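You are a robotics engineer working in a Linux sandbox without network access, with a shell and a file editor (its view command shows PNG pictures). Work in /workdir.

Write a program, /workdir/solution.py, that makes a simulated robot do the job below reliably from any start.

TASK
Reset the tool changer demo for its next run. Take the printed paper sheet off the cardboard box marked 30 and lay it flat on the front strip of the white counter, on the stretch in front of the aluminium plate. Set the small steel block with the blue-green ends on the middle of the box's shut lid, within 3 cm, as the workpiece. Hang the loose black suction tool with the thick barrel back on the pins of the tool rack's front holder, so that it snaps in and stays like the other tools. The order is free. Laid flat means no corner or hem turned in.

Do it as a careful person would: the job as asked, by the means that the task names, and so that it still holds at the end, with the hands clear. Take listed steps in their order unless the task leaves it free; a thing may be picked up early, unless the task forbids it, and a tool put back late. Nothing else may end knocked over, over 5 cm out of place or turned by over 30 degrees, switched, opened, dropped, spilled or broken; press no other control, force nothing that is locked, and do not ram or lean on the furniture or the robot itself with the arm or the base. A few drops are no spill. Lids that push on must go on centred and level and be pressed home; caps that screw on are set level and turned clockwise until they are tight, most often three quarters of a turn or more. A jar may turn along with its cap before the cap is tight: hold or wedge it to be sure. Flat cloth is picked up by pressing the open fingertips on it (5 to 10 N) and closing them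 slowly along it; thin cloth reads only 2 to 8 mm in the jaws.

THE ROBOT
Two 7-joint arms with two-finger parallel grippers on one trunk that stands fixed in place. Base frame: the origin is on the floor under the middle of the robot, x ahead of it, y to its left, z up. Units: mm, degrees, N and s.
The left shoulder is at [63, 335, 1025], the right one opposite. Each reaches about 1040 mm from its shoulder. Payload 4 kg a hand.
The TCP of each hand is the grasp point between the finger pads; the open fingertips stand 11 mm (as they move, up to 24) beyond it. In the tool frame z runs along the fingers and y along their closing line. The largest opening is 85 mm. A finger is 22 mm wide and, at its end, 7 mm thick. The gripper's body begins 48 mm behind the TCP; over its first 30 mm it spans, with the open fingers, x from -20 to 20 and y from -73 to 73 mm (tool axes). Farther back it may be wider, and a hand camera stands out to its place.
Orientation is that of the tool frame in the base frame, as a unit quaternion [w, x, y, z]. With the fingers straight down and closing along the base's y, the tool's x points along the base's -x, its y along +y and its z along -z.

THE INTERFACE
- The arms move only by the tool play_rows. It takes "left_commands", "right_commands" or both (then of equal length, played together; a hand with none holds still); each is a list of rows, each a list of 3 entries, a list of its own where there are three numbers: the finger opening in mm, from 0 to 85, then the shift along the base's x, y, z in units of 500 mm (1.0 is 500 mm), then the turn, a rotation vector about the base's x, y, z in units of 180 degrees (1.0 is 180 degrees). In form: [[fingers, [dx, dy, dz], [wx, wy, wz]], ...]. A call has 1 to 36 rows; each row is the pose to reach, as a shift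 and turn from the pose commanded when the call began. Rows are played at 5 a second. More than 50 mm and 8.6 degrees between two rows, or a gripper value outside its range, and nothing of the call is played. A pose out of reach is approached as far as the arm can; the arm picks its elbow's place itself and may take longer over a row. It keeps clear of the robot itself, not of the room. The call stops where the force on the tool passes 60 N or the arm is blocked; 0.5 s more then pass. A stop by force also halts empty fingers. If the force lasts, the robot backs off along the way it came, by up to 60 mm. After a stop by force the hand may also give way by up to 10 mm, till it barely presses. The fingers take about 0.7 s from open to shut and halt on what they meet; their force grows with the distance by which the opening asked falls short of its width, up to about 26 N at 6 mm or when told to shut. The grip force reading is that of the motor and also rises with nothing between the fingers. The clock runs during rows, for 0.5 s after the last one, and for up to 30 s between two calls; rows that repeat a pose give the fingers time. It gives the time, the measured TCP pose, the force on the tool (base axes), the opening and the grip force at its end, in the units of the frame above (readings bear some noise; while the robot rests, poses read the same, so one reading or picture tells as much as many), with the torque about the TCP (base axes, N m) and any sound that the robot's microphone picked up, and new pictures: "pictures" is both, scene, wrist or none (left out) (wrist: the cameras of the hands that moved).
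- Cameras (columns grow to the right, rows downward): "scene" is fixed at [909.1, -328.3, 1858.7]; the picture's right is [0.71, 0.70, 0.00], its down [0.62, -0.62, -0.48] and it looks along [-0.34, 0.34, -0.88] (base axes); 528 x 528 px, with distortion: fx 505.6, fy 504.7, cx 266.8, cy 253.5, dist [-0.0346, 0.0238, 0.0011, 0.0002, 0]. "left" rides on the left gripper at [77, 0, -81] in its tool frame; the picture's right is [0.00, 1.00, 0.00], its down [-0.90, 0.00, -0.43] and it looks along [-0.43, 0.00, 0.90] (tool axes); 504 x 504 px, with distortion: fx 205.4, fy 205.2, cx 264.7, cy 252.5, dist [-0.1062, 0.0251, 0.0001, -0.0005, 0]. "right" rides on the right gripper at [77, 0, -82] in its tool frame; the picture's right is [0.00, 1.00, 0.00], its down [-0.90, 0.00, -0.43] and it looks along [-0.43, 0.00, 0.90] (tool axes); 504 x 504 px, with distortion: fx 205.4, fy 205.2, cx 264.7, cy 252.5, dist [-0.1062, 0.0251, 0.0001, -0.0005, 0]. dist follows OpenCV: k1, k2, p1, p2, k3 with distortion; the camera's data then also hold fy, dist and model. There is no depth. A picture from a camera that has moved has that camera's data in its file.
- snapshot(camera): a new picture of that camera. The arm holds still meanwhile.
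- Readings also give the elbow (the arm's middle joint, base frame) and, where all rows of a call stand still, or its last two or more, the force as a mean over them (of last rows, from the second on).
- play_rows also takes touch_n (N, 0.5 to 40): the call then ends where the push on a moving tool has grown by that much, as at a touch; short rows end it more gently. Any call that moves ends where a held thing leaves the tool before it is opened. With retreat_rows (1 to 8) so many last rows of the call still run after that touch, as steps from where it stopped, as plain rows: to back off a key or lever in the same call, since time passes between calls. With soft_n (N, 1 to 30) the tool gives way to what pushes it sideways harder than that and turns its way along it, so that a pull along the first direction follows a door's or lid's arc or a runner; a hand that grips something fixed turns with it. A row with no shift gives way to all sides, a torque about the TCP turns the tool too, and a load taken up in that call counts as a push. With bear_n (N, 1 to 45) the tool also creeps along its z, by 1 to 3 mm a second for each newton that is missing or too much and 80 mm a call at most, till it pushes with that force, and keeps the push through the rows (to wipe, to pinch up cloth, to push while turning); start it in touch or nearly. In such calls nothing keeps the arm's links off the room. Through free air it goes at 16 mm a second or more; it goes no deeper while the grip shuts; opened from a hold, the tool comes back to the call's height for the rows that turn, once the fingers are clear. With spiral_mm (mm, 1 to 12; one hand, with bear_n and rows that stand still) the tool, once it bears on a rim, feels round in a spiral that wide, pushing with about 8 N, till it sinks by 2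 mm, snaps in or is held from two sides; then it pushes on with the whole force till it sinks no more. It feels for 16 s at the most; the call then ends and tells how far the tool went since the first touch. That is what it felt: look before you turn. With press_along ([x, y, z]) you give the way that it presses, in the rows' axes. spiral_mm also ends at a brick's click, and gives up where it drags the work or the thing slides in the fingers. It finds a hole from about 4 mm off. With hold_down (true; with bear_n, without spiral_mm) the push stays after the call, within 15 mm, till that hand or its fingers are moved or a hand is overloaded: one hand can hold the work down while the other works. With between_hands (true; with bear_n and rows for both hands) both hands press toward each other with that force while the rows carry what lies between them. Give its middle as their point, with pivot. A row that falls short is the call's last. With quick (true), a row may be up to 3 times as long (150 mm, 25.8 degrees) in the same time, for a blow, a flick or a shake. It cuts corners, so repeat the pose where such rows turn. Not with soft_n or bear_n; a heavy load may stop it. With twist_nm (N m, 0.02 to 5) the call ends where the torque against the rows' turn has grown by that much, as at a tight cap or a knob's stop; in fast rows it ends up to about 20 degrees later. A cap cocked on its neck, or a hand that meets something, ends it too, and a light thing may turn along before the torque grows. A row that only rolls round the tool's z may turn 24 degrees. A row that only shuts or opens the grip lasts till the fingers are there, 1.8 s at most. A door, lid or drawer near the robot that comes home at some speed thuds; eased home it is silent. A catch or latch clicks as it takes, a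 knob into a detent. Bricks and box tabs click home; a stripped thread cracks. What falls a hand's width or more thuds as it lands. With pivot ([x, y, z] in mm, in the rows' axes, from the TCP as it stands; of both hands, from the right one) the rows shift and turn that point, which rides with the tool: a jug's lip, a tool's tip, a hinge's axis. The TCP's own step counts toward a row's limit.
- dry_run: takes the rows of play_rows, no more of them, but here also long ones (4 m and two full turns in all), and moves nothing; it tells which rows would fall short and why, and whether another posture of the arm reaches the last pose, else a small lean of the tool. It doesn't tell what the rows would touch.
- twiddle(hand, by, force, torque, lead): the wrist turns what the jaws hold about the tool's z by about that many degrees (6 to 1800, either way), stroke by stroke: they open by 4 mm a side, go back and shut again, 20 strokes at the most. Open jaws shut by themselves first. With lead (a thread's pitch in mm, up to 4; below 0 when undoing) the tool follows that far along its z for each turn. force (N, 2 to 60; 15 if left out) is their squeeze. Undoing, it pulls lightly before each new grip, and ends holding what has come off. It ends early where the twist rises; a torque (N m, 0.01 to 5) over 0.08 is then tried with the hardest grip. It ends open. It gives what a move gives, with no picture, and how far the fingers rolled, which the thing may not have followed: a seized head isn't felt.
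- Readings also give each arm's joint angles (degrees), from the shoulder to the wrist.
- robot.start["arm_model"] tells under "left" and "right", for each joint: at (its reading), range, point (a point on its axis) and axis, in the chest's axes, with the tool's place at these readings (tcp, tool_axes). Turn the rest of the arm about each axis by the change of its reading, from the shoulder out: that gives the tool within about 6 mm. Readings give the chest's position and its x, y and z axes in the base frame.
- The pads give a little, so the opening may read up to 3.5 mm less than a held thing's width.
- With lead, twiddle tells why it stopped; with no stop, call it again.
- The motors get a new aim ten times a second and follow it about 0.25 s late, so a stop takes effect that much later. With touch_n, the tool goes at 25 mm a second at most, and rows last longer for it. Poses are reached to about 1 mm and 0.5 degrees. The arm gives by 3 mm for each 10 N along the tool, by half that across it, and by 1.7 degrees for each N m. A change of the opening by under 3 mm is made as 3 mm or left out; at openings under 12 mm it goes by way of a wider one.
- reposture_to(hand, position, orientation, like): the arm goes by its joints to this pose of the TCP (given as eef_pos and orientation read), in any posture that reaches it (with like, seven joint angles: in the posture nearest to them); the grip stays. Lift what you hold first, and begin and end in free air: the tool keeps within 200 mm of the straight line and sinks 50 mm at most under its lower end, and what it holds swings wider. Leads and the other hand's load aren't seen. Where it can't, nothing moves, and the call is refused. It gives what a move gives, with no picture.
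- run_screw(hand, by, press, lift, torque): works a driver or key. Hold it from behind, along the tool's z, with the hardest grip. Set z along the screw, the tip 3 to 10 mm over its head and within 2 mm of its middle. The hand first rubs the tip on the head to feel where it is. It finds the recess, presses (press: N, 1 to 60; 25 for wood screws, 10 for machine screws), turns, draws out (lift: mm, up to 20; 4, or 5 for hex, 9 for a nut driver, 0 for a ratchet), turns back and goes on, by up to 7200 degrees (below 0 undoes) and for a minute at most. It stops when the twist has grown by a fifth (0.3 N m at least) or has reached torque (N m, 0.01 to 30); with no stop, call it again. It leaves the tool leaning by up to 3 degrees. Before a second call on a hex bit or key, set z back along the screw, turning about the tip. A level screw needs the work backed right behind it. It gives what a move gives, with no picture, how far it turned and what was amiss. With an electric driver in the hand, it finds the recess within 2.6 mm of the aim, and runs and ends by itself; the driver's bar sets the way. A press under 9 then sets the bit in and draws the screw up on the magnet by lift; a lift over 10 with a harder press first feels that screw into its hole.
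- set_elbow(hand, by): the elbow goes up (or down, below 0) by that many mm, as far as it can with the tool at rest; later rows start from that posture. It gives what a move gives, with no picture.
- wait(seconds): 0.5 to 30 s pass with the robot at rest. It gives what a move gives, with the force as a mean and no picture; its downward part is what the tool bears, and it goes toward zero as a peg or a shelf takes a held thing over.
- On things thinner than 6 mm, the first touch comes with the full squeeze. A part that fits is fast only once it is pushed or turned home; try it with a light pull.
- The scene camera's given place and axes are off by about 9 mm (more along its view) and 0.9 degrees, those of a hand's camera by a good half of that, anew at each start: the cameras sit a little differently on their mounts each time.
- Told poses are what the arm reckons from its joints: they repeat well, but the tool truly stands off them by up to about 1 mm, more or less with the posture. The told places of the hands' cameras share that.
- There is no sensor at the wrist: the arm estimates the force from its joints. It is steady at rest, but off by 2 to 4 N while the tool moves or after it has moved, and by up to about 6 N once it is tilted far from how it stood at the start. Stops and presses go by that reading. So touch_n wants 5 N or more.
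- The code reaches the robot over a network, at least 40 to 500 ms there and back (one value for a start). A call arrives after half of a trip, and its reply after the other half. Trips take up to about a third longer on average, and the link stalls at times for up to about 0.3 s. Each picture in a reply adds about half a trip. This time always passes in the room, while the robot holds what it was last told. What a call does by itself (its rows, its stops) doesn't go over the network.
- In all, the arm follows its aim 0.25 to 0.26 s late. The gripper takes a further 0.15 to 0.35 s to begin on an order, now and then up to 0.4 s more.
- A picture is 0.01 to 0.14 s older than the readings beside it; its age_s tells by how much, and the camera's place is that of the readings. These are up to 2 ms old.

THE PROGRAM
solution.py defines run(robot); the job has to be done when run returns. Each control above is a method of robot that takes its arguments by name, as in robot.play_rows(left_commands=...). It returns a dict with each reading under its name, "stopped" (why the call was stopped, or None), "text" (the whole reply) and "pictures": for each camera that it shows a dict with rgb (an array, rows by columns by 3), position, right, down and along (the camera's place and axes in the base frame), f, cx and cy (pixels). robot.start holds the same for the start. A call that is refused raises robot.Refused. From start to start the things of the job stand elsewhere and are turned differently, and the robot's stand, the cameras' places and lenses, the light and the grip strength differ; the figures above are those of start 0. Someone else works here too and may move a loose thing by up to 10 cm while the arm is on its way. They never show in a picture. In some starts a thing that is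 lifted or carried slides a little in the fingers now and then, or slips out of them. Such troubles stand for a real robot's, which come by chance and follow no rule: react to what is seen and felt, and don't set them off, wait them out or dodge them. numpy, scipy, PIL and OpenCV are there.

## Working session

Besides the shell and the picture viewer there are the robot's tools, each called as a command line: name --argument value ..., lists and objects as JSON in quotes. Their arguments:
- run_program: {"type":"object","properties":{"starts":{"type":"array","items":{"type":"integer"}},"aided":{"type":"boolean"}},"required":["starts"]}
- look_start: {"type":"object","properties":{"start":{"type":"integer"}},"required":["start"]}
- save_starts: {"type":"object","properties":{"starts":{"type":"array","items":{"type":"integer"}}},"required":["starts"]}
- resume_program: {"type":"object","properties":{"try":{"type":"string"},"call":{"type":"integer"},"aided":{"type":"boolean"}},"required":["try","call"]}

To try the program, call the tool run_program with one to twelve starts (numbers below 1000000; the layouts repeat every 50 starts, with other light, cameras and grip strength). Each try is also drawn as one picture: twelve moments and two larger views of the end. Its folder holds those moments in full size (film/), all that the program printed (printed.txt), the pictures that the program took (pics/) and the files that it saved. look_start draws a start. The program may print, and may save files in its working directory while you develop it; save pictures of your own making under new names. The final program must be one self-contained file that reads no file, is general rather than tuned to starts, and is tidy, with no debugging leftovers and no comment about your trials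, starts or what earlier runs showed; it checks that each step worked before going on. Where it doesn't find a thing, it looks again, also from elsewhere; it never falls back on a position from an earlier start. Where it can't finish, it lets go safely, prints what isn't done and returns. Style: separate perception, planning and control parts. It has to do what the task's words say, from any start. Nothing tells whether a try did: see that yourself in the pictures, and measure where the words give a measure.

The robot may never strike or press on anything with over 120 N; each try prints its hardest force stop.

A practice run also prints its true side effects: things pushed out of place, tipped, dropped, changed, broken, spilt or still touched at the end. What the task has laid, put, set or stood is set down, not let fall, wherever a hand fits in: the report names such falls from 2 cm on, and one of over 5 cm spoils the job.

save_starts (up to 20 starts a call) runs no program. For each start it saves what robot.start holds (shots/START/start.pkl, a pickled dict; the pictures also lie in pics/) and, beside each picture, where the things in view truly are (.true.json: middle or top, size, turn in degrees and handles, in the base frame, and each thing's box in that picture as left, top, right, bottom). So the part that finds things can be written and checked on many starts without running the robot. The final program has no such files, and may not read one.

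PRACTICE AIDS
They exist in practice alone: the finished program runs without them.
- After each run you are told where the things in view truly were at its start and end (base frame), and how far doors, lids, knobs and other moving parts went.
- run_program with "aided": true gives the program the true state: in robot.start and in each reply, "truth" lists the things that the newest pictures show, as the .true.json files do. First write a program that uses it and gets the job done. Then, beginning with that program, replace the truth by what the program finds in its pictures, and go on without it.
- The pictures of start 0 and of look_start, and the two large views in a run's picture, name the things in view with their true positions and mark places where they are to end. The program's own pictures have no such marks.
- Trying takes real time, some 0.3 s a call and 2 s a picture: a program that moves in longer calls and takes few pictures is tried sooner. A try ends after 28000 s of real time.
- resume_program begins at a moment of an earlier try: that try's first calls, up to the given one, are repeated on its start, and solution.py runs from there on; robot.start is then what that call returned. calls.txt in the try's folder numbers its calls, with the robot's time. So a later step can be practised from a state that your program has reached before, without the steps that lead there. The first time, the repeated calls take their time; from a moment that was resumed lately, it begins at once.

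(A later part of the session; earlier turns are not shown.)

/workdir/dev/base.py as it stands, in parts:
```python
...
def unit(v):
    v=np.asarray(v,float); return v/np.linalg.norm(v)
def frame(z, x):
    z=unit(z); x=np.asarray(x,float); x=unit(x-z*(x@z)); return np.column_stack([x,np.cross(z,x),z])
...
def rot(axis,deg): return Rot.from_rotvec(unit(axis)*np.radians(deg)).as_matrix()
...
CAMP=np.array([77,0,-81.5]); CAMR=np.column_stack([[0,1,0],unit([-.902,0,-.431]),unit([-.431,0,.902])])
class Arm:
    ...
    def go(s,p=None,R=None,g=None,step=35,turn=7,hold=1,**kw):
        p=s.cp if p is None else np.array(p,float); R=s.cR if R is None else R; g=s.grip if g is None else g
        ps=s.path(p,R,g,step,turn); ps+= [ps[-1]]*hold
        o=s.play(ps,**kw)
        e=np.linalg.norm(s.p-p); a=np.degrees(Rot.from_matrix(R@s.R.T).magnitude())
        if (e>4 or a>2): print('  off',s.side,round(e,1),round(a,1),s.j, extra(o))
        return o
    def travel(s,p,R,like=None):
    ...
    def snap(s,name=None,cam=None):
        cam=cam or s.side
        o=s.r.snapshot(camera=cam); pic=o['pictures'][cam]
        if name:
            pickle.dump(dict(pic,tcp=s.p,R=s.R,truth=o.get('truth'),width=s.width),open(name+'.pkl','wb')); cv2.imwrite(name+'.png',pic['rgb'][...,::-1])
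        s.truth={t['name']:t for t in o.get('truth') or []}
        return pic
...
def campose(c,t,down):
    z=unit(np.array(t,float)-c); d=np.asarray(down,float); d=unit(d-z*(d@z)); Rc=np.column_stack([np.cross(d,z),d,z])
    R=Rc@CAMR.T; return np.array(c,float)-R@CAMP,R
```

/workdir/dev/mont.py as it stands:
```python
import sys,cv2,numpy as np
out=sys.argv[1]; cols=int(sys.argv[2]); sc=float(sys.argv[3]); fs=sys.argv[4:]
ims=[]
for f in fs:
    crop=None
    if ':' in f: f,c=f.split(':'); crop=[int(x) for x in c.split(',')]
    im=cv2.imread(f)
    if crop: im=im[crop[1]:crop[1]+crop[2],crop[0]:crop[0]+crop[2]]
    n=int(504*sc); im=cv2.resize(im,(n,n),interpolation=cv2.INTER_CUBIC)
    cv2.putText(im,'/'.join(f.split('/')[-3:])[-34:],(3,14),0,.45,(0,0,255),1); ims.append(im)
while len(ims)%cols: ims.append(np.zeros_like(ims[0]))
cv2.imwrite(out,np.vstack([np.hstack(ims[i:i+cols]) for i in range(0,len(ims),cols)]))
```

resume_program --try "runs/007_start0" --call 9 --aided true

```text
start 0: the program ran to its end; ended at 55 s after 23 calls; force stops 0; side effects: suction tool is still touched; picture: runs/008_start0/film.png
truly, at the start (base frame, mm): printed paper sheet middle [795.0, 145.0, 918.0], its own corners [[741.0, 228.0, 918.0], [742.0, 63.0, 920.0], [849.0, 63.0, 918.0], [848.0, 228.0, 919.0]], 100% lying open; counter front strip top [555.0, 170.0, 850.0], turned -90.0 degrees; small sample block middle [452.0, 1.0, 859.0], turned -173.0 degrees; box top top [796.0, 145.0, 918.0], turned -90.0 degrees; front tool holder middle [823.0, -40.0, 1028.0], turned 87.0 degrees
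truly, at the end (base frame, mm): printed paper sheet middle [795.0, 145.0, 918.0], its own corners [[741.0, 228.0, 918.0], [742.0, 63.0, 920.0], [849.0, 63.0, 918.0], [848.0, 228.0, 919.0]], 100% lying open; counter front strip top [555.0, 170.0, 850.0], turned -90.0 degrees; small sample block middle [452.0, 1.0, 859.0], turned -173.0 degrees; box top top [796.0, 145.0, 918.0], turned -90.0 degrees; front tool holder middle [823.0, -40.0, 1028.0], turned 87.0 degrees; suction tool middle [562.0, -30.0, 1114.0], turned -1.0 degrees; white cardboard box lid middle [791.0, 145.0, 916.0], turned to -0.0 degrees (shut 0.0, open 165.0); white cardboard box middle [796.0, 145.0, 886.0], turned -90.0 degrees; touch probe tool middle [895.0, -98.0, 1032.0], turned 87.0 degrees; brass round connector middle [949.0, 55.0, 863.0], turned 1.0 degrees; silver round connector middle [968.0, 54.0, 863.0], turned -5.0 degrees
truly, parts that move: grey laptop ctrl key slides from 0 (shut) to 2 (open) mm: -0 at the start, -0 to -0 on the way, -0 at the end; grey laptop shift key slides from 0 (shut) to 2 (open) mm: -0 at the start, -0 to -0 on the way, -0 at the end; grey laptop caps key slides from 0 (shut) to 2 (open) mm: -0 at the start, -0 to -0 on the way, -0 at the end; grey laptop tab key slides from 0 (shut) to 2 (open) mm: -0 at the start, -0 to -0 on the way, -0 at the end; grey laptop menu key slides from 0 (shut) to 2 (open) mm: -0 at the start, -0 to -0 on the way, -0 at the end; grey laptop alt key slides from 0 (shut) to 2 (open) mm: -0 at the start, -0 to -0 on the way, -0 at the end; white cardboard box lid turns from 0 (shut) to 165 (open) degrees: -0 at the start, -0 to -0 on the way, -0 at the end; dark laptop right key slides from 0 (shut) to 2 (open) mm: -0 at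 the start, -0 to -0 on the way, -0 at the end
dict_keys(['stopped', 'text', 'clock', 'left_eef_pos', 'left_orientation', 'left_contact_force', 'left_torque', 'left_grip_width', 'left_finger_force', 'left_joint angles', 'left_elbow', 'right_eef_pos', 'right_orientation', 'right_contact_force', 'right_torque', 'right_grip_width', 'right_finger_force', 'right_joint angles', 'right_elbow', "right joints allow a turn about the tool's z of", 'chest position', 'chest axes', 'truth', 'pictures', 'arm_model'])
{'name': 'suction tool', 'centre': [561.0, -29.0, 1114.0], 'size': [85.0, 48.0, 48.0], 'yaw': 35.0, 'tilt': 91, 'foot_top_z': [1071.0, 1156.0]}
 right p [ 560.2  -30.3 1129.2] w 47.6 gf 25.1 F [-0.6 -0.3 -2.4] T [-0.06 -0.12  0.16] j [  35.2   29.5   39.4  125.6 -125.7   87.6  -35. ] clock: 26.4 | right joints allow a turn about the tool's z of: [150.0, -240.0]
travel [ 520.  150. 1005.] [  0.6  48.7  25.2 123.8 -98.6 107.1 167.5]
{'name': 'suction tool', 'centre': [560.0, -29.0, 1114.0], 'size': [85.0, 48.0, 48.0], 'yaw': 103.0, 'tilt': 91, 'foot_top_z': [1071.0, 1156.0]}
 right p [ 560.2  -30.9 1129. ] w 47.6 gf 25.1 F [-0.4 -0.6 -0.7] T [-0.3  -0.07  0.17] j [ 15.7  42.2  27.6  94.  -99.7 106.2 -47.9] clock: 35.0 | right joints allow a turn about the tool's z of: [120.0, -220.0]
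 right p [ 559.7  -30.5 1129.1] w 47.6 gf 25.1 F [-0.1 -0.7 -1.1] T [-0.17  0.26  0.43] j [  33.9   22.9   23.   133.4 -146.3   73.2  -21.2] clock: 48.5 | right joints allow a turn about the tool's z of: [220.0, -280.0]
 right p [ 559.3  -29.7 1129.8] w 47.6 gf 25.2 F [ 1.2  0.5 -2.3] T [-0.12 -0.04  0.09] j [ 102.6   91.3  117.6  123.4 -122.9   33.  -137.2] clock: 54.9 | right joints allow a turn about the tool's z of: [70.0, -350.0]
{'name': 'suction tool', 'centre': [562.0, -30.0, 1114.0], 'size': [85.0, 48.0, 48.0], 'yaw': 0.0, 'tilt': 91, 'foot_top_z': [1072.0, 1157.0]}
```

```bash
cd /workdir/runs/008_start0; python3 /workdir/dev/mont.py /workdir/pics/b.png 3 1.1 b2.png:140,20,250 b3.png:200,20,250 b5.png:110,0,310 b7.png:140,20,250 b8.png:140,20,250 ../007_start0/a2.png
```

```text
(no output)
```

View /workdir/pics/b.png

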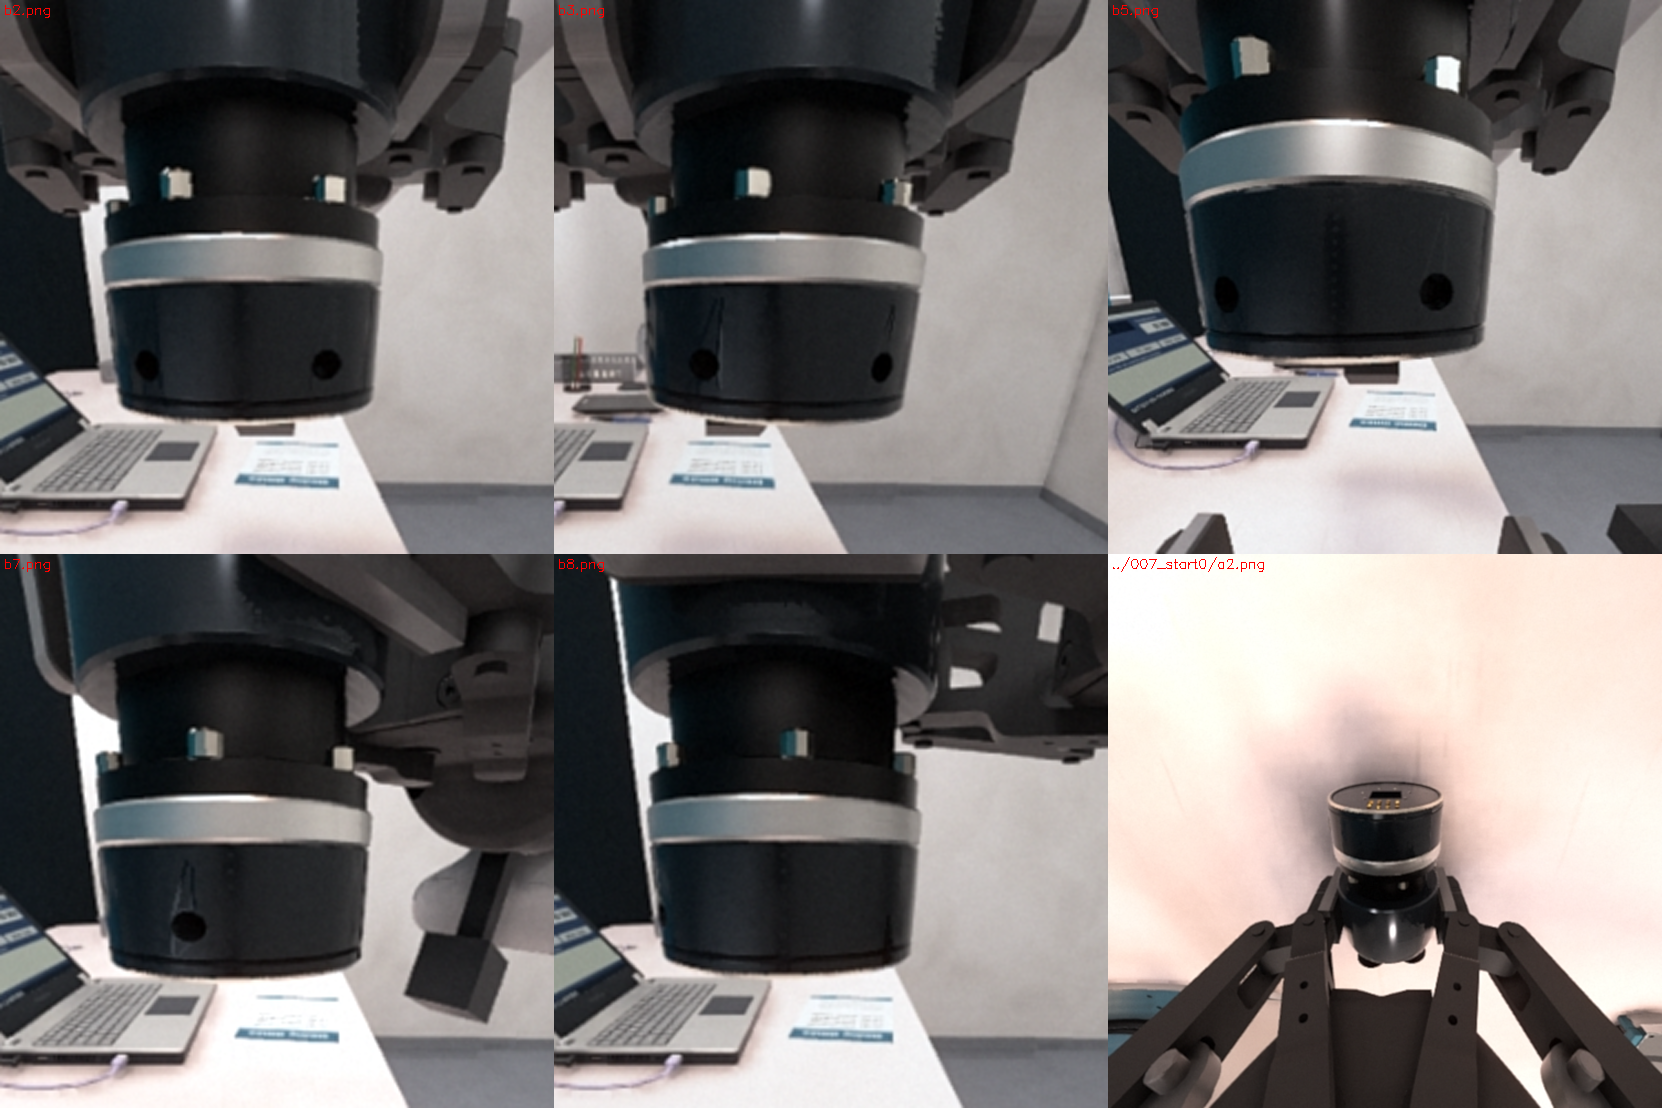

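```bash
cd /workdir/dev; cat > e1.py <<'EOF'
def run(robot):
    L=Arm(robot,'left'); R=Arm(robot,'right')
    H=np.array([773,-140,1028.]); Y=rot([0,0,1],-3)
    Pn=H+Y@[0,-15,18]
    L.go([340,330,1200])
    B=np.array([746,45,900.])
    R.travel(*campose([600,0,1100],B,[0,0,-1])); n=0
    for c,d in [([600,0,1100],[0,0,-1]),([620,0,1080],[0,.4,-1]),([630,20,1080],[0,1,-1]),([640,40,1090],[0,1,-.3]),([600,70,1080],[0,.5,-1]),([560,40,1040],[0,0,-1]),([580,-30,1060],[0,-.5,-1]),([620,0,1090],[0,-1,-1]),([650,20,1100],[0,-1,-.4]),([680,30,1110],[-1,-.5,0]),([700,45,1100],[-1,0,0])]:
        R.go(*campose(c,B,d),hold=2); R.snap('c%02d'%n); n+=1
    R.go([600,-100,1100],frame([1,0,-1],[1,0,0])); R.snap('c%02d'%n)
    n=0
    for a,lean,dist,dx in [(90,45,110,-20),(90,20,80,-15),(120,25,80,-20),(70,10,75,-5),(45,5,75,0),(20,0,70,0),(0,0,70,0),(-15,10,75,-5),(10,30,80,-20),(45,30,80,-20),(45,55,100,-20),(70,60,100,-20)]:
        out=Y@np.array([-np.sin(np.radians(lean)),-np.cos(np.radians(a))*np.cos(np.radians(lean)),np.sin(np.radians(a))*np.cos(np.radians(lean))])
        G=frame(-out,Y[:,0]); c=Pn+out*dist+Y[:,0]*dx
        R.go(c-G@CAMP,G,hold=2,touch_n=15) if 0 else R.go(c-G@CAMP,G,hold=2,step=20,turn=5)
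        R.snap('h%02d'%n); n+=1
    for c in ([-130,-15,18],[-130,-15,50],[-130,20,30]):
        G=frame(Y[:,0],[0,0,1]); R.go(H+Y@c-[20,0,0]-G@CAMP,G,hold=2); R.snap('h%02d'%n); n+=1
EOF
cat base.py kin.py e1.py > ../solution.py
```

```text
(no output)
```

run_program --starts '[17]' --aided true

```text
start 17: the program ran to its end; ended at 71 s after 56 calls; force stops 0; side effects: none; picture: runs/009_start17/film.png
truly, at the start (base frame, mm): printed paper sheet middle [745.0, 45.0, 918.0], its own corners [[691.0, 127.0, 918.0], [692.0, -37.0, 920.0], [799.0, -37.0, 918.0], [798.0, 128.0, 919.0]], 100% lying open; counter front strip top [505.0, 70.0, 850.0], turned -90.0 degrees; small sample block middle [494.0, -65.0, 859.0], turned -79.0 degrees; box top top [746.0, 45.0, 918.0], turned -90.0 degrees; front tool holder middle [773.0, -140.0, 1028.0], turned 87.0 degrees
truly, at the end (base frame, mm): printed paper sheet middle [745.0, 45.0, 918.0], its own corners [[691.0, 127.0, 918.0], [692.0, -37.0, 920.0], [799.0, -37.0, 918.0], [798.0, 128.0, 919.0]], 100% lying open; counter front strip top [505.0, 70.0, 850.0], turned -90.0 degrees; small sample block middle [494.0, -65.0, 859.0], turned -79.0 degrees; box top top [746.0, 45.0, 918.0], turned -90.0 degrees; front tool holder middle [773.0, -140.0, 1028.0], turned 87.0 degrees; touch probe tool middle [845.0, -199.0, 1032.0], turned 87.0 degrees; white cardboard box lid middle [741.0, 45.0, 916.0], turned to -0.0 degrees (shut 0.0, open 165.0); white cardboard box middle [746.0, 45.0, 886.0], turned -90.0 degrees; suction tool middle [670.0, -316.0, 874.0], turned -90.0 degrees; brass round connector middle [899.0, -45.0, 863.0], turned 1.0 degrees; silver round connector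 middle [918.0, -46.0, 863.0], turned -5.0 degrees; short adapter tool middle [1002.0, -190.0, 1049.0], turned 87.0 degrees; dark laptop right key middle [771.0, 238.0, 868.0], slid to -0.0 (shut 0.0, open 2.0); dark laptop end key middle [790.0, 239.0, 868.0], slid to -0.0 (shut 0.0, open 2.0); dark laptop pgdn key middle [808.0, 239.0, 868.0], slid to -0.0 (shut 0.0, open 2.0); dark laptop pgup key middle [827.0, 240.0, 868.0], slid to -0.0 (shut 0.0, open 2.0)
truly, parts that move: white cardboard box lid turns from 0 (shut) to 165 (open) degrees: -0 at the start, -0 to -0 on the way, -0 at the end; dark laptop right key slides from 0 (shut) to 2 (open) mm: -0 at the start, -0 to -0 on the way, -0 at the end; dark laptop end key slides from 0 (shut) to 2 (open) mm: -0 at the start, -0 to -0 on the way, -0 at the end; dark laptop down key slides from 0 (shut) to 2 (open) mm: -0 at the start, -0 to -0 on the way, -0 at the end; dark laptop pgdn key slides from 0 (shut) to 2 (open) mm: -0 at the start, -0 to -0 on the way, -0 at the end; dark laptop up key slides from 0 (shut) to 2 (open) mm: -0 at the start, -0 to -0 on the way, -0 at the end; dark laptop pgup key slides from 0 (shut) to 2 (open) mm: -0 at the start, -0 to -0 on the way, -0 at the end; dark laptop shift key slides from 0 (shut) to 2 (open) mm: -0 at the start, -0 to -0 on the way, -0 at the end
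travel [635.84  11.05 994.34] [ 33.2  31.5  -8.9 111.7 -44.8 -33.9  32.5]
```

```bash
cd /workdir/runs/009_start17; python3 /workdir/dev/mont.py /workdir/pics/b.png 4 .95 $(for i in 00 01 02 03 04 05 06 07 08 09 10 11 12 13 14; do echo h$i.png:140,20,250; done) c11.png
```

```text
(no output)
```

View /workdir/pics/b.png

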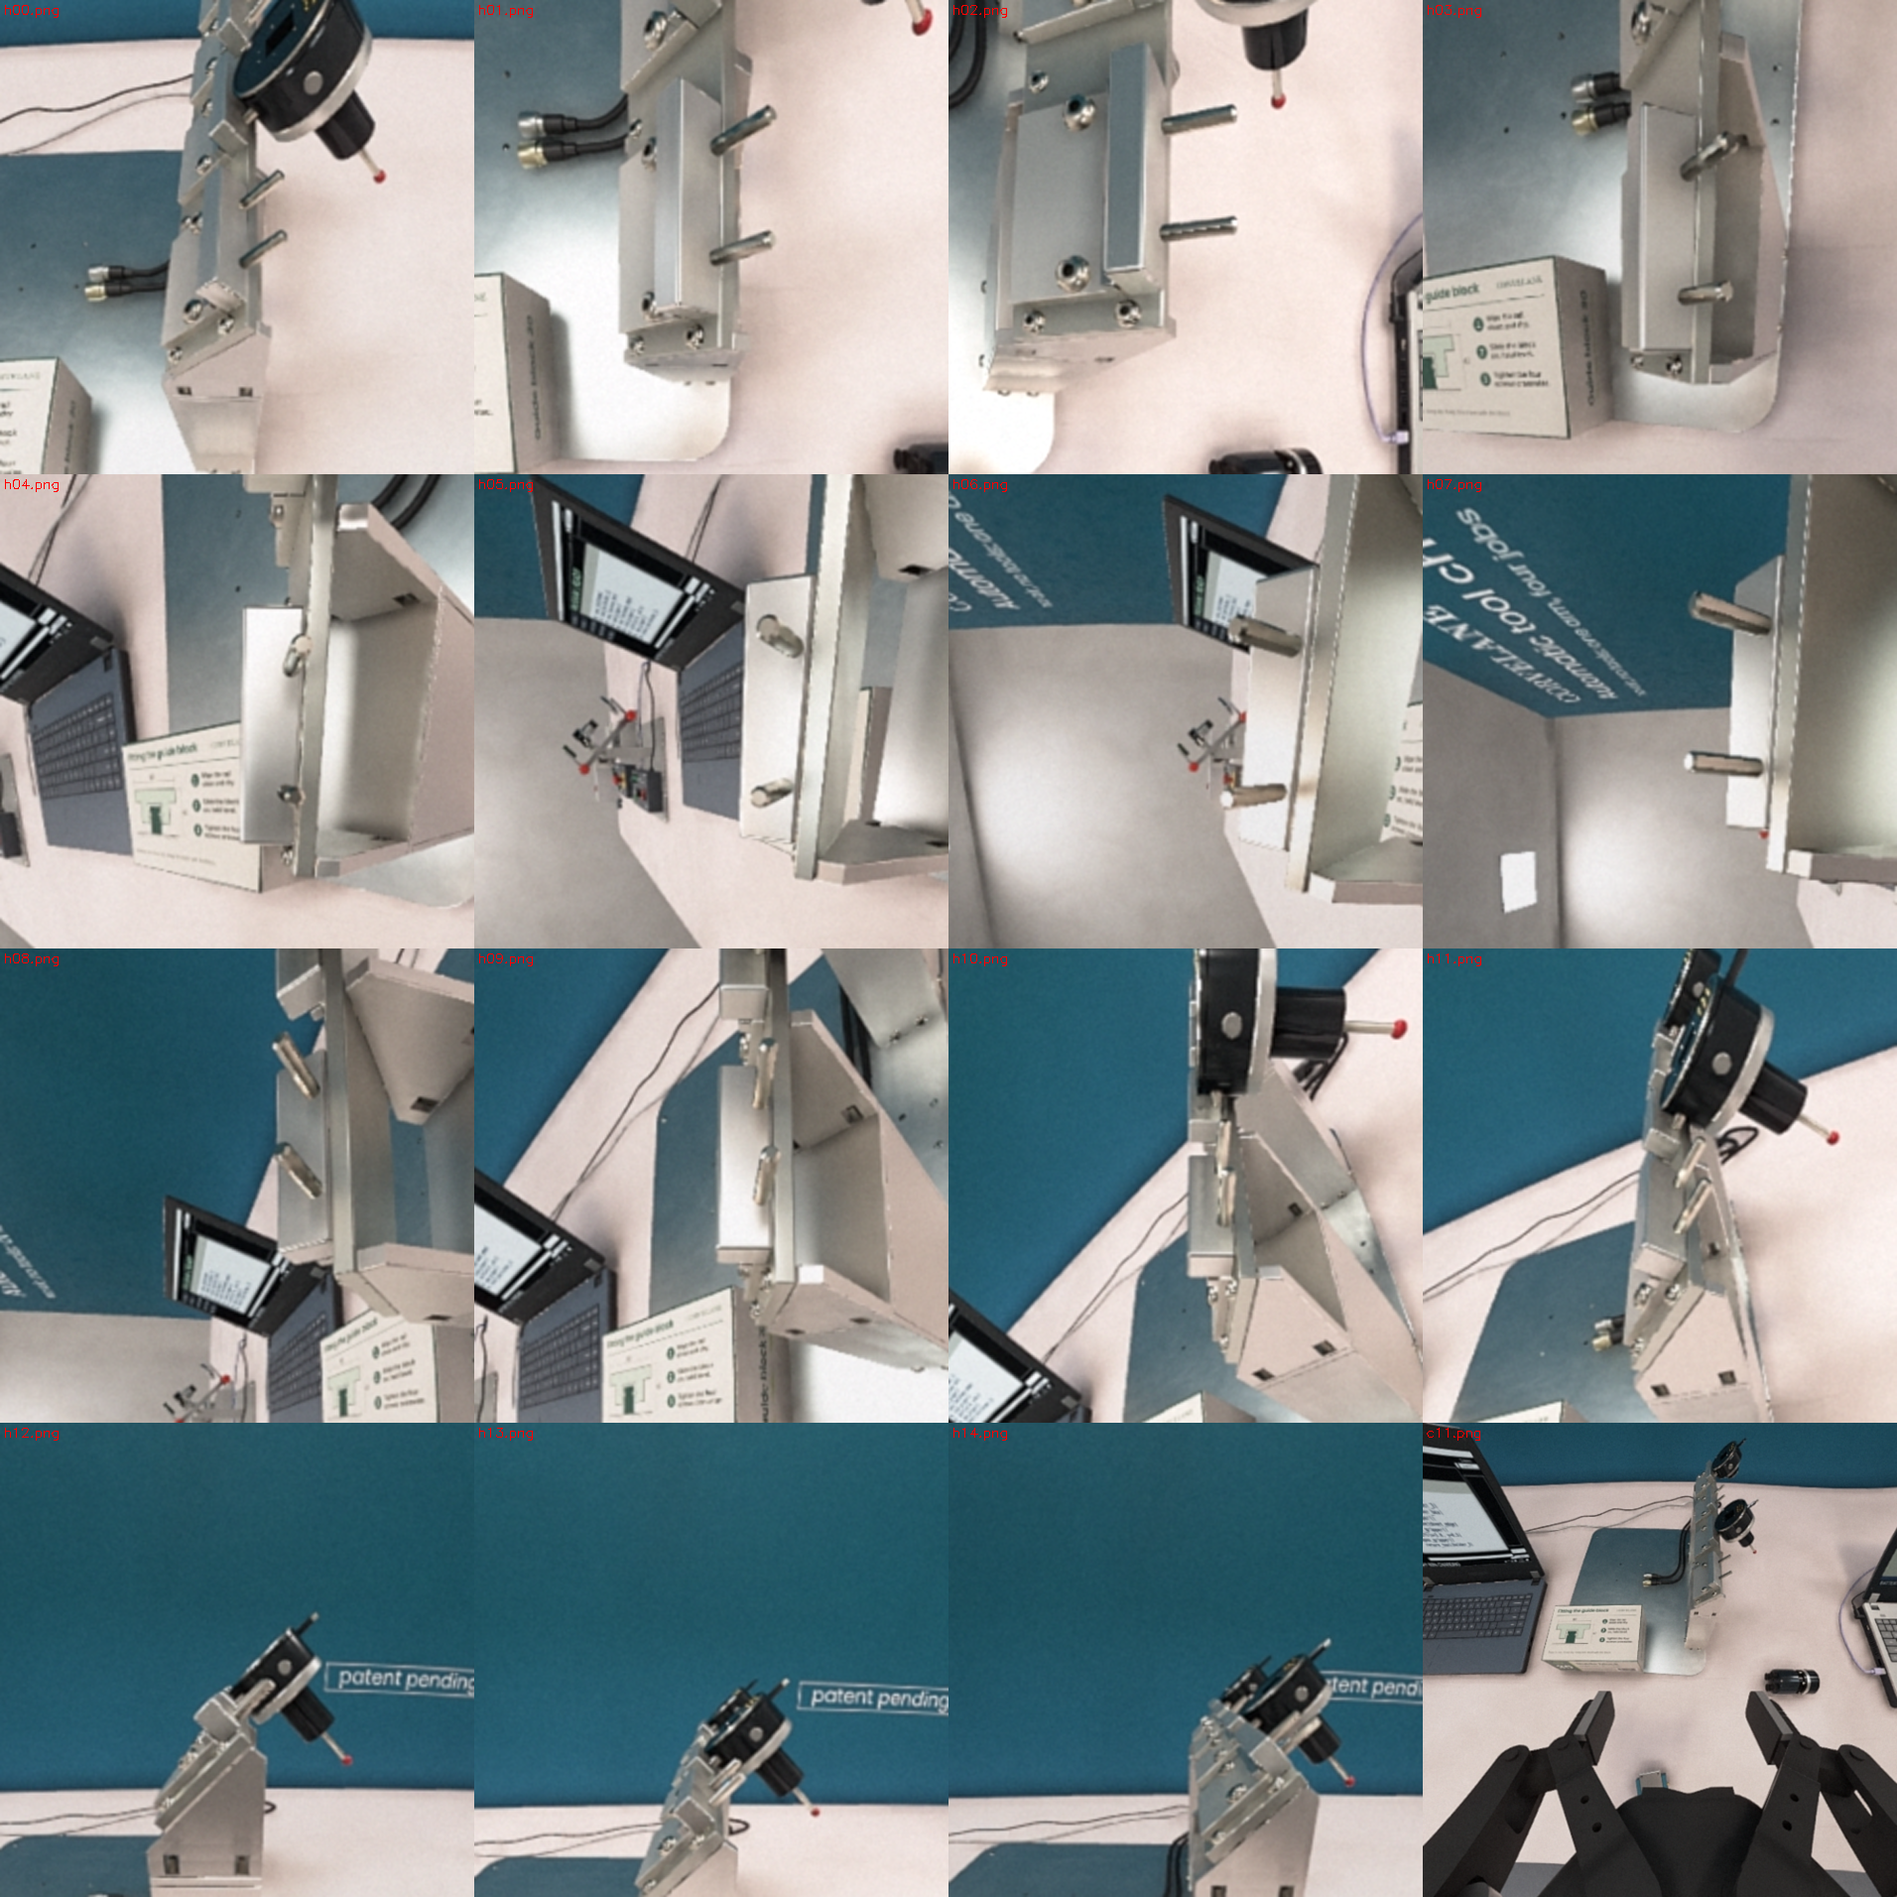

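```bash
cd /workdir/dev; cat > vis.py <<'EOF'
exec(open('/workdir/dev/base.py').read())
import glob
from scipy.optimize import least_squares
class View:
    def __init__(s,pic,corr=np.zeros(6)):
        if isinstance(pic,str): pic=pickle.load(open(pic,'rb'))
        s.pic=pic; s.rgb=pic['rgb']; s.K=np.array([[pic['f'],0,pic['cx']],[0,pic['fy'],pic['cy']],[0,0,1.]]); s.dist=np.array(pic['dist'],float)
        M=np.column_stack([pic['right'],pic['down'],pic['along']]); u,_,vt=np.linalg.svd(M); s.R0=u@vt; s.c0=np.array(pic['position']); s.set(corr)
    def set(s,corr):
        s.c=s.c0+s.R0@corr[:3]; s.R=s.R0@Rot.from_rotvec(np.radians(corr[3:6])).as_matrix()
    def proj(s,X):
        Y=(np.asarray(X,float)-s.c)@s.R; x=Y[...,0]/Y[...,2]; y=Y[...,1]/Y[...,2]; r=x*x+y*y; k1,k2,p1,p2,k3=s.dist; d=1+k1*r+k2*r*r+k3*r**3
        return np.stack([s.K[0,0]*(x*d+2*p1*x*y+p2*(r+2*x*x))+s.K[0,2],s.K[1,1]*(y*d+p1*(r+2*y*y)+2*p2*x*y)+s.K[1,2]],-1)
    def norm(s,uv):
        n=cv2.undistortPointsIter(np.asarray(uv,float).reshape(-1,1,2),s.K,s.dist,None,None,(3,50,1e-9)).reshape(-1,2); n=np.c_[n,np.ones(len(n))]; return n/np.linalg.norm(n,axis=1)[:,None]
    def rays(s,uv): return s.norm(uv)@s.R.T
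    def ortho(s,o,ex,ey,w,h,res):
        a,b=np.meshgrid((np.arange(w)-w//2)*res,(np.arange(h)-h//2)*res)
        uv=s.proj(np.asarray(o)+a[...,None]*np.asarray(ex)+b[...,None]*np.asarray(ey)).astype(np.float32)
        return cv2.remap(s.rgb,uv[...,0],uv[...,1],cv2.INTER_CUBIC)
def tri(vs,uvs):
    A=np.zeros((3,3)); b=np.zeros(3)
    for v,uv in zip(vs,uvs):
        d=v.rays(uv)[0]; M=np.eye(3)-np.outer(d,d); A+=M; b+=M@v.c
    return np.linalg.solve(A,b)
def ba(vs,pp=False):
    sift=cv2.SIFT_create(contrastThreshold=.02,enable_precise_upscale=True); F=[]
    mask=np.zeros((504,504),np.uint8); mask[:280]=255
    for v in vs:
        k,d=sift.detectAndCompute(cv2.cvtColor(v.rgb,cv2.COLOR_RGB2GRAY),mask); F.append((np.array([x.pt for x in k]),d))
    pairs=[]
    def epi(i,j,a,b):
        A=a@vs[i].R.T; B=b@vs[j].R.T; t=unit(vs[j].c-vs[i].c); n1=np.cross(t,A); n2=np.cross(t,B)
        return 205*np.sum(n1*B,1)/np.sqrt(np.sum(n1*n1,1)+np.sum(n2*n2,1))
    for i in range(len(vs)):
        for j in range(i):
            if np.linalg.norm(vs[i].c-vs[j].c)<15: continue
            m=[a for a,b in cv2.BFMatcher().knnMatch(F[i][1],F[j][1],k=2) if a.distance<.7*b.distance]
            if len(m)<15: continue
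            ua=F[i][0][[x.queryIdx for x in m]]; ub=F[j][0][[x.trainIdx for x in m]]
            ok=np.abs(epi(i,j,vs[i].norm(ua),vs[j].norm(ub)))<8
            if ok.sum()>10: pairs.append((i,j,ua[ok],ub[ok]))
    def f(x):
        for v in vs: v.set(x)
        o=x[6:8] if pp else 0
        return np.concatenate([epi(i,j,vs[i].norm(a+o),vs[j].norm(b+o)) for i,j,a,b in pairs])
    x=np.zeros(8 if pp else 6)
    for sc in (2,.3): r=least_squares(f,x,loss='cauchy',f_scale=sc,diff_step=None); x=r.x
    e=f(x); print('ba',len(pairs),len(e),x,'med',np.median(np.abs(e)))
    return x
EOF
python3 - <<'EOF'
exec(open('vis.py').read())
d='/workdir/runs/009_start17/'
vs=[View(f) for f in sorted(glob.glob(d+'c*.pkl'))]; ba(vs)
vs=[View(f) for f in sorted(glob.glob(d+'h*.pkl'))]; ba(vs)
vs=[View(f) for f in sorted(glob.glob(d+'[ch]*.pkl'))]; ba(vs,True); x=ba(vs); np.save('c17r.npy',x)
vs=[View(f) for f in sorted(glob.glob('/workdir/runs/00[56]_start0/[ht]*.pkl'))]; x=ba(vs); np.save('c0r.npy',x)
EOF
```

```text
ba 63 3811 [-4.99  3.14 -5.01 -0.1  -0.05 -0.24] med 0.1963966840607706
ba 36 1275 [-5.2   2.96 -4.06 -0.01  0.01 -0.08] med 0.15571365163390133
ba 176 6787 [-5.21  2.89 -4.03  0.03 -0.12 -0.09  0.48  0.61] med 0.17338859730698353
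ba 175 6784 [-5.08  3.07 -4.52 -0.11 -0.02 -0.1 ] med 0.18019018459616637
ba 6 173 [ 6.33 -0.93 -9.61  0.48 -0.2   0.17] med 0.22526149607431892
```

```bash
cd /workdir/dev; sed -i "s/0,pic\['cx'\]\]/0,pic['cx']-.5]/; s/pic\['cy'\]\]/pic['cy']-.5]/" vis.py; cat >> vis.py <<'EOF'
def grid(im,res,step=10,lab=''):
    im=np.ascontiguousarray(im[...,::-1]); h,w=im.shape[:2]; ov=im.copy()
    for k in range(-50,51):
        x=int(round(w//2+k*step/res)); y=int(round(h//2+k*step/res))
        cv2.line(ov,(x,0),(x,h),(0,200,0),1); cv2.line(ov,(0,y),(w,y),(0,200,0),1)
    im=cv2.addWeighted(im,.7,ov,.3,0)
    for k in range(-50,51):
        cv2.putText(im,str(k*step),(int(w//2+k*step/res)+1,10),0,.35,(0,0,255)); cv2.putText(im,str(k*step),(0,int(h//2+k*step/res)),0,.35,(0,0,255))
    cv2.putText(im,lab,(30,h-6),0,.5,(255,0,0)); return im
def sheet(ims,cols,out='/workdir/pics/a.png'):
    ims=list(ims)
    while len(ims)%cols: ims.append(np.zeros_like(ims[0]))
    cv2.imwrite(out,np.vstack([np.hstack(ims[i:i+cols]) for i in range(0,len(ims),cols)]))
EOF
python3 - <<'EOF'
exec(open('vis.py').read())
d='/workdir/runs/009_start17/'
vs=[View(f) for f in sorted(glob.glob(d+'[ch]*.pkl'))]; x=ba(vs); np.save('c17r.npy',x)
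H=np.array([773,-140,1028.]); Y=rot([0,0,1],-3); er=Y[:,0]; eu=Y@unit([0,-1,1]); eh=Y@unit([0,1,1]); B=np.column_stack([er,eh,eu])
V={i:View(d+'h%02d.pkl'%i,x) for i in range(15)}
def px(i,x,y): 
    return ((x-478*(i%4)+.5)*250/478-.5+140,(y-478*(i//4)+.5)*250/478-.5+20)
def T(n,*a):
    X=tri([V[i] for i,_,_ in a],[px(*k) for k in a]); print(n,(X-H)@B,[np.round(np.linalg.norm(V[k[0]].proj(X)-px(*k)),1).item() for k in a]); return X
T('tipF',(0,287,236),(1,778,240),(2,1245,226),(3,1742,293),(4,289,801),(7,1702,768))
T('tipB',(0,284,176),(1,778,114),(2,1245,113),(3,1745,141),(4,305,650),(7,1709,606))
T('ball',(0,382,177),(2,1288,102),(10,1410,1036),(11,1847,1146),(12,349,1774),(13,821,1826))
sheet([grid(V[i].ortho(H-eh*3.5+eu*25,eu,-er,600,800,.125),.125,5,str(i)) for i in (1,2,7)]+[grid(V[i].ortho(H+eu*8,-eh,-er,600,800,.125),.125,5,str(i)) for i in (3,4,5)],3)
EOF
```

```text
ba 176 6783 [-5.24  2.94 -4.08  0.01 -0.12 -0.09] med 0.17281909598370218
tipF [-12.94  -4.07  29.19] [1.0, 0.4, 0.5, 2.2, 4.2, 1.4]
tipB [13.18 -4.59 28.8 ] [0.7, 0.2, 1.4, 0.2, 1.2, 1.3]
ball [ 75.09 -72.21  35.98] [0.6, 0.5, 0.4, 0.2, 0.2, 0.3]
```

View /workdir/pics/a.png

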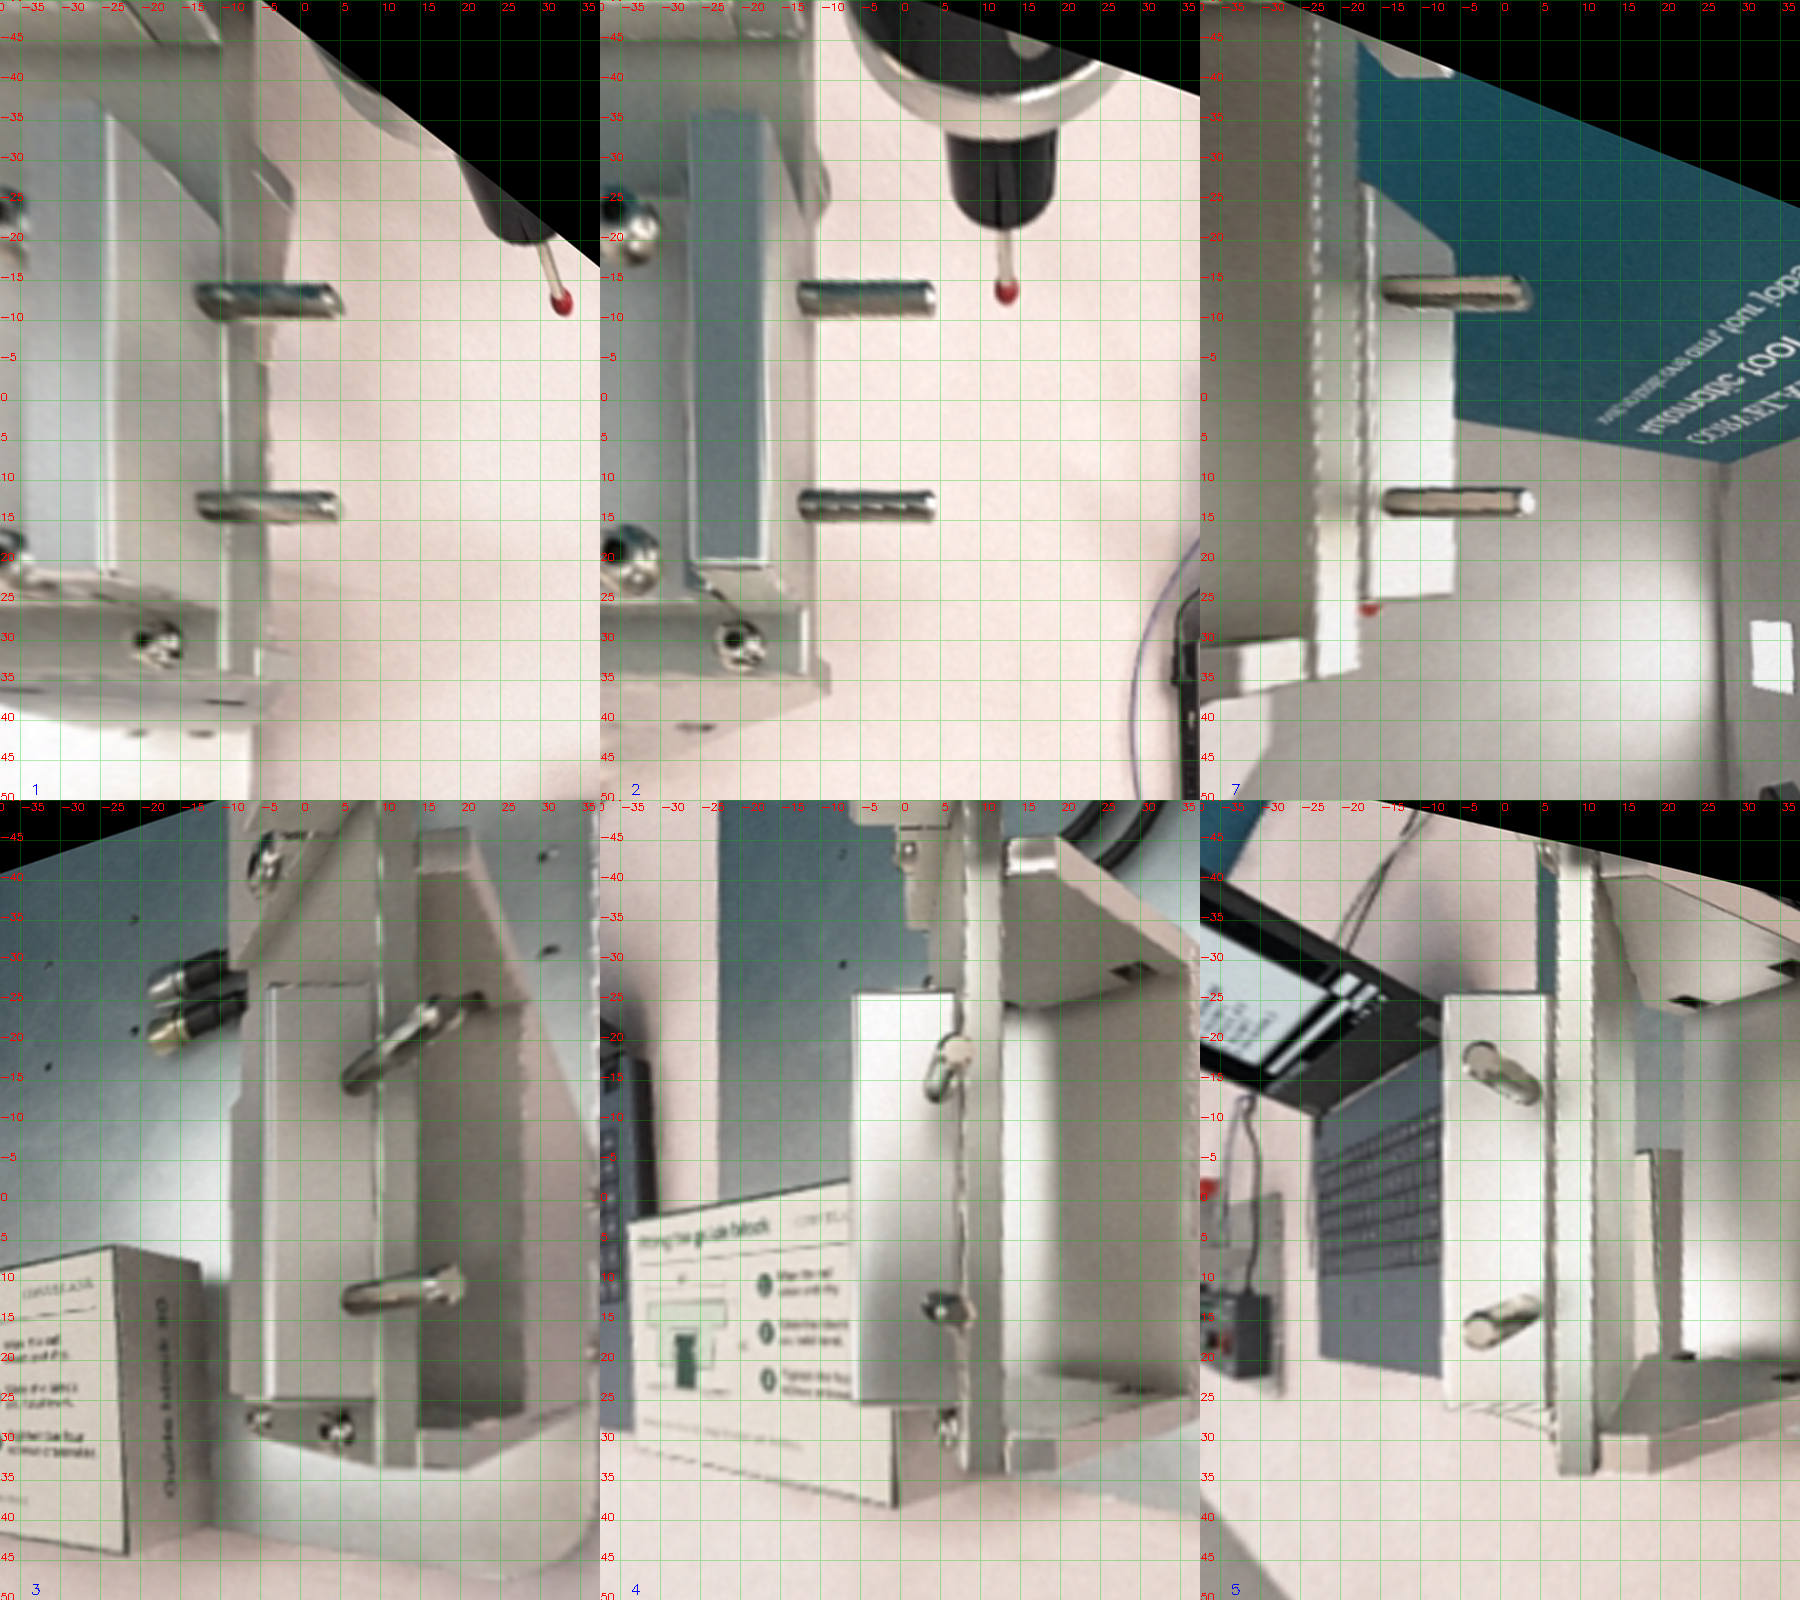

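```bash
cd /workdir/dev; python3 - <<'EOF'
exec(open('vis.py').read())
vs=[View(f) for f in sorted(glob.glob('/workdir/runs/00[567]_start0/[ht]*.pkl')+glob.glob('/workdir/runs/007_start0/a[01].pkl'))]; x=ba(vs); np.save('c0r.npy',x)
T=np.array([720,-216,874.]); ims=[]
for f in ['006_start0/t2','006_start0/t3','006_start0/t4']:
    v=View('/workdir/runs/'+f+'.pkl',x); ax=np.array([0,-1.,0]); n=unit(np.cross(v.c-T,ax)); print(v.c-T)
    v.rgb=(255*(v.rgb/255.)**.6).astype(np.uint8)
    ims.append(grid(v.ortho(T,ax,-n,640,400,.15),.15,5,f))
v=View('/workdir/runs/009_start17/h08.pkl',np.load('c17r.npy'))
for f in ['c11','c05']:
    v=View('/workdir/runs/009_start17/%s.pkl'%f,np.load('c17r.npy')); R=v.pic['R']; p=v.pic['tcp']; print((v.c-p)@R,(v.c0-p)@R)
    v.rgb=(255*(v.rgb/255.)**.6).astype(np.uint8)
    if f=='c11': ims.append(grid(v.ortho(p+R@[11,0,0],R[:,1],-R[:,2],640,400,.2),.2,5,f))
    else:
        for s in (-1,1): ims.append(grid(v.ortho(p+R@[0,s*42.6,0],R[:,2],-R[:,0],640,400,.1),.1,5,f))
v=View('/workdir/runs/007_start0/a2.pkl',x); v.rgb=(255*(v.rgb/255.)**.6).astype(np.uint8)
ims.append(grid(v.ortho(T+[0,-42.5,0],[1,0,0],[0,0,-1],640,400,.15),.15,5,f))
for f in ['b2','b5']:
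    v=View('/workdir/runs/008_start0/%s.pkl'%f); v.rgb=(255*(v.rgb/255.)**.5).astype(np.uint8); print(v.c)
    ims.append(grid(v.ortho([560,-29+19,1090],[-1,0,0],[0,0,-1],640,400,.125),.125,5,f))
sheet(ims,3)
EOF
```

```text
ba 5 162 [-2.73  1.87 -3.72  0.58 -0.12  0.53] med 0.2046031228673288
[-64.11 -27.08 141.78]
[ 43.82 -27.08 155.47]
[-11.78 -26.68 110.27]
[ 76.64  -4.88 -85.65] [ 77.52   0.36 -80.71]
[ 76.53  -5.12 -85.82] [ 77.43   0.12 -80.87]
[ 559.7   61.2 1092.2]
[ 559.3   41.6 1085.3]
```

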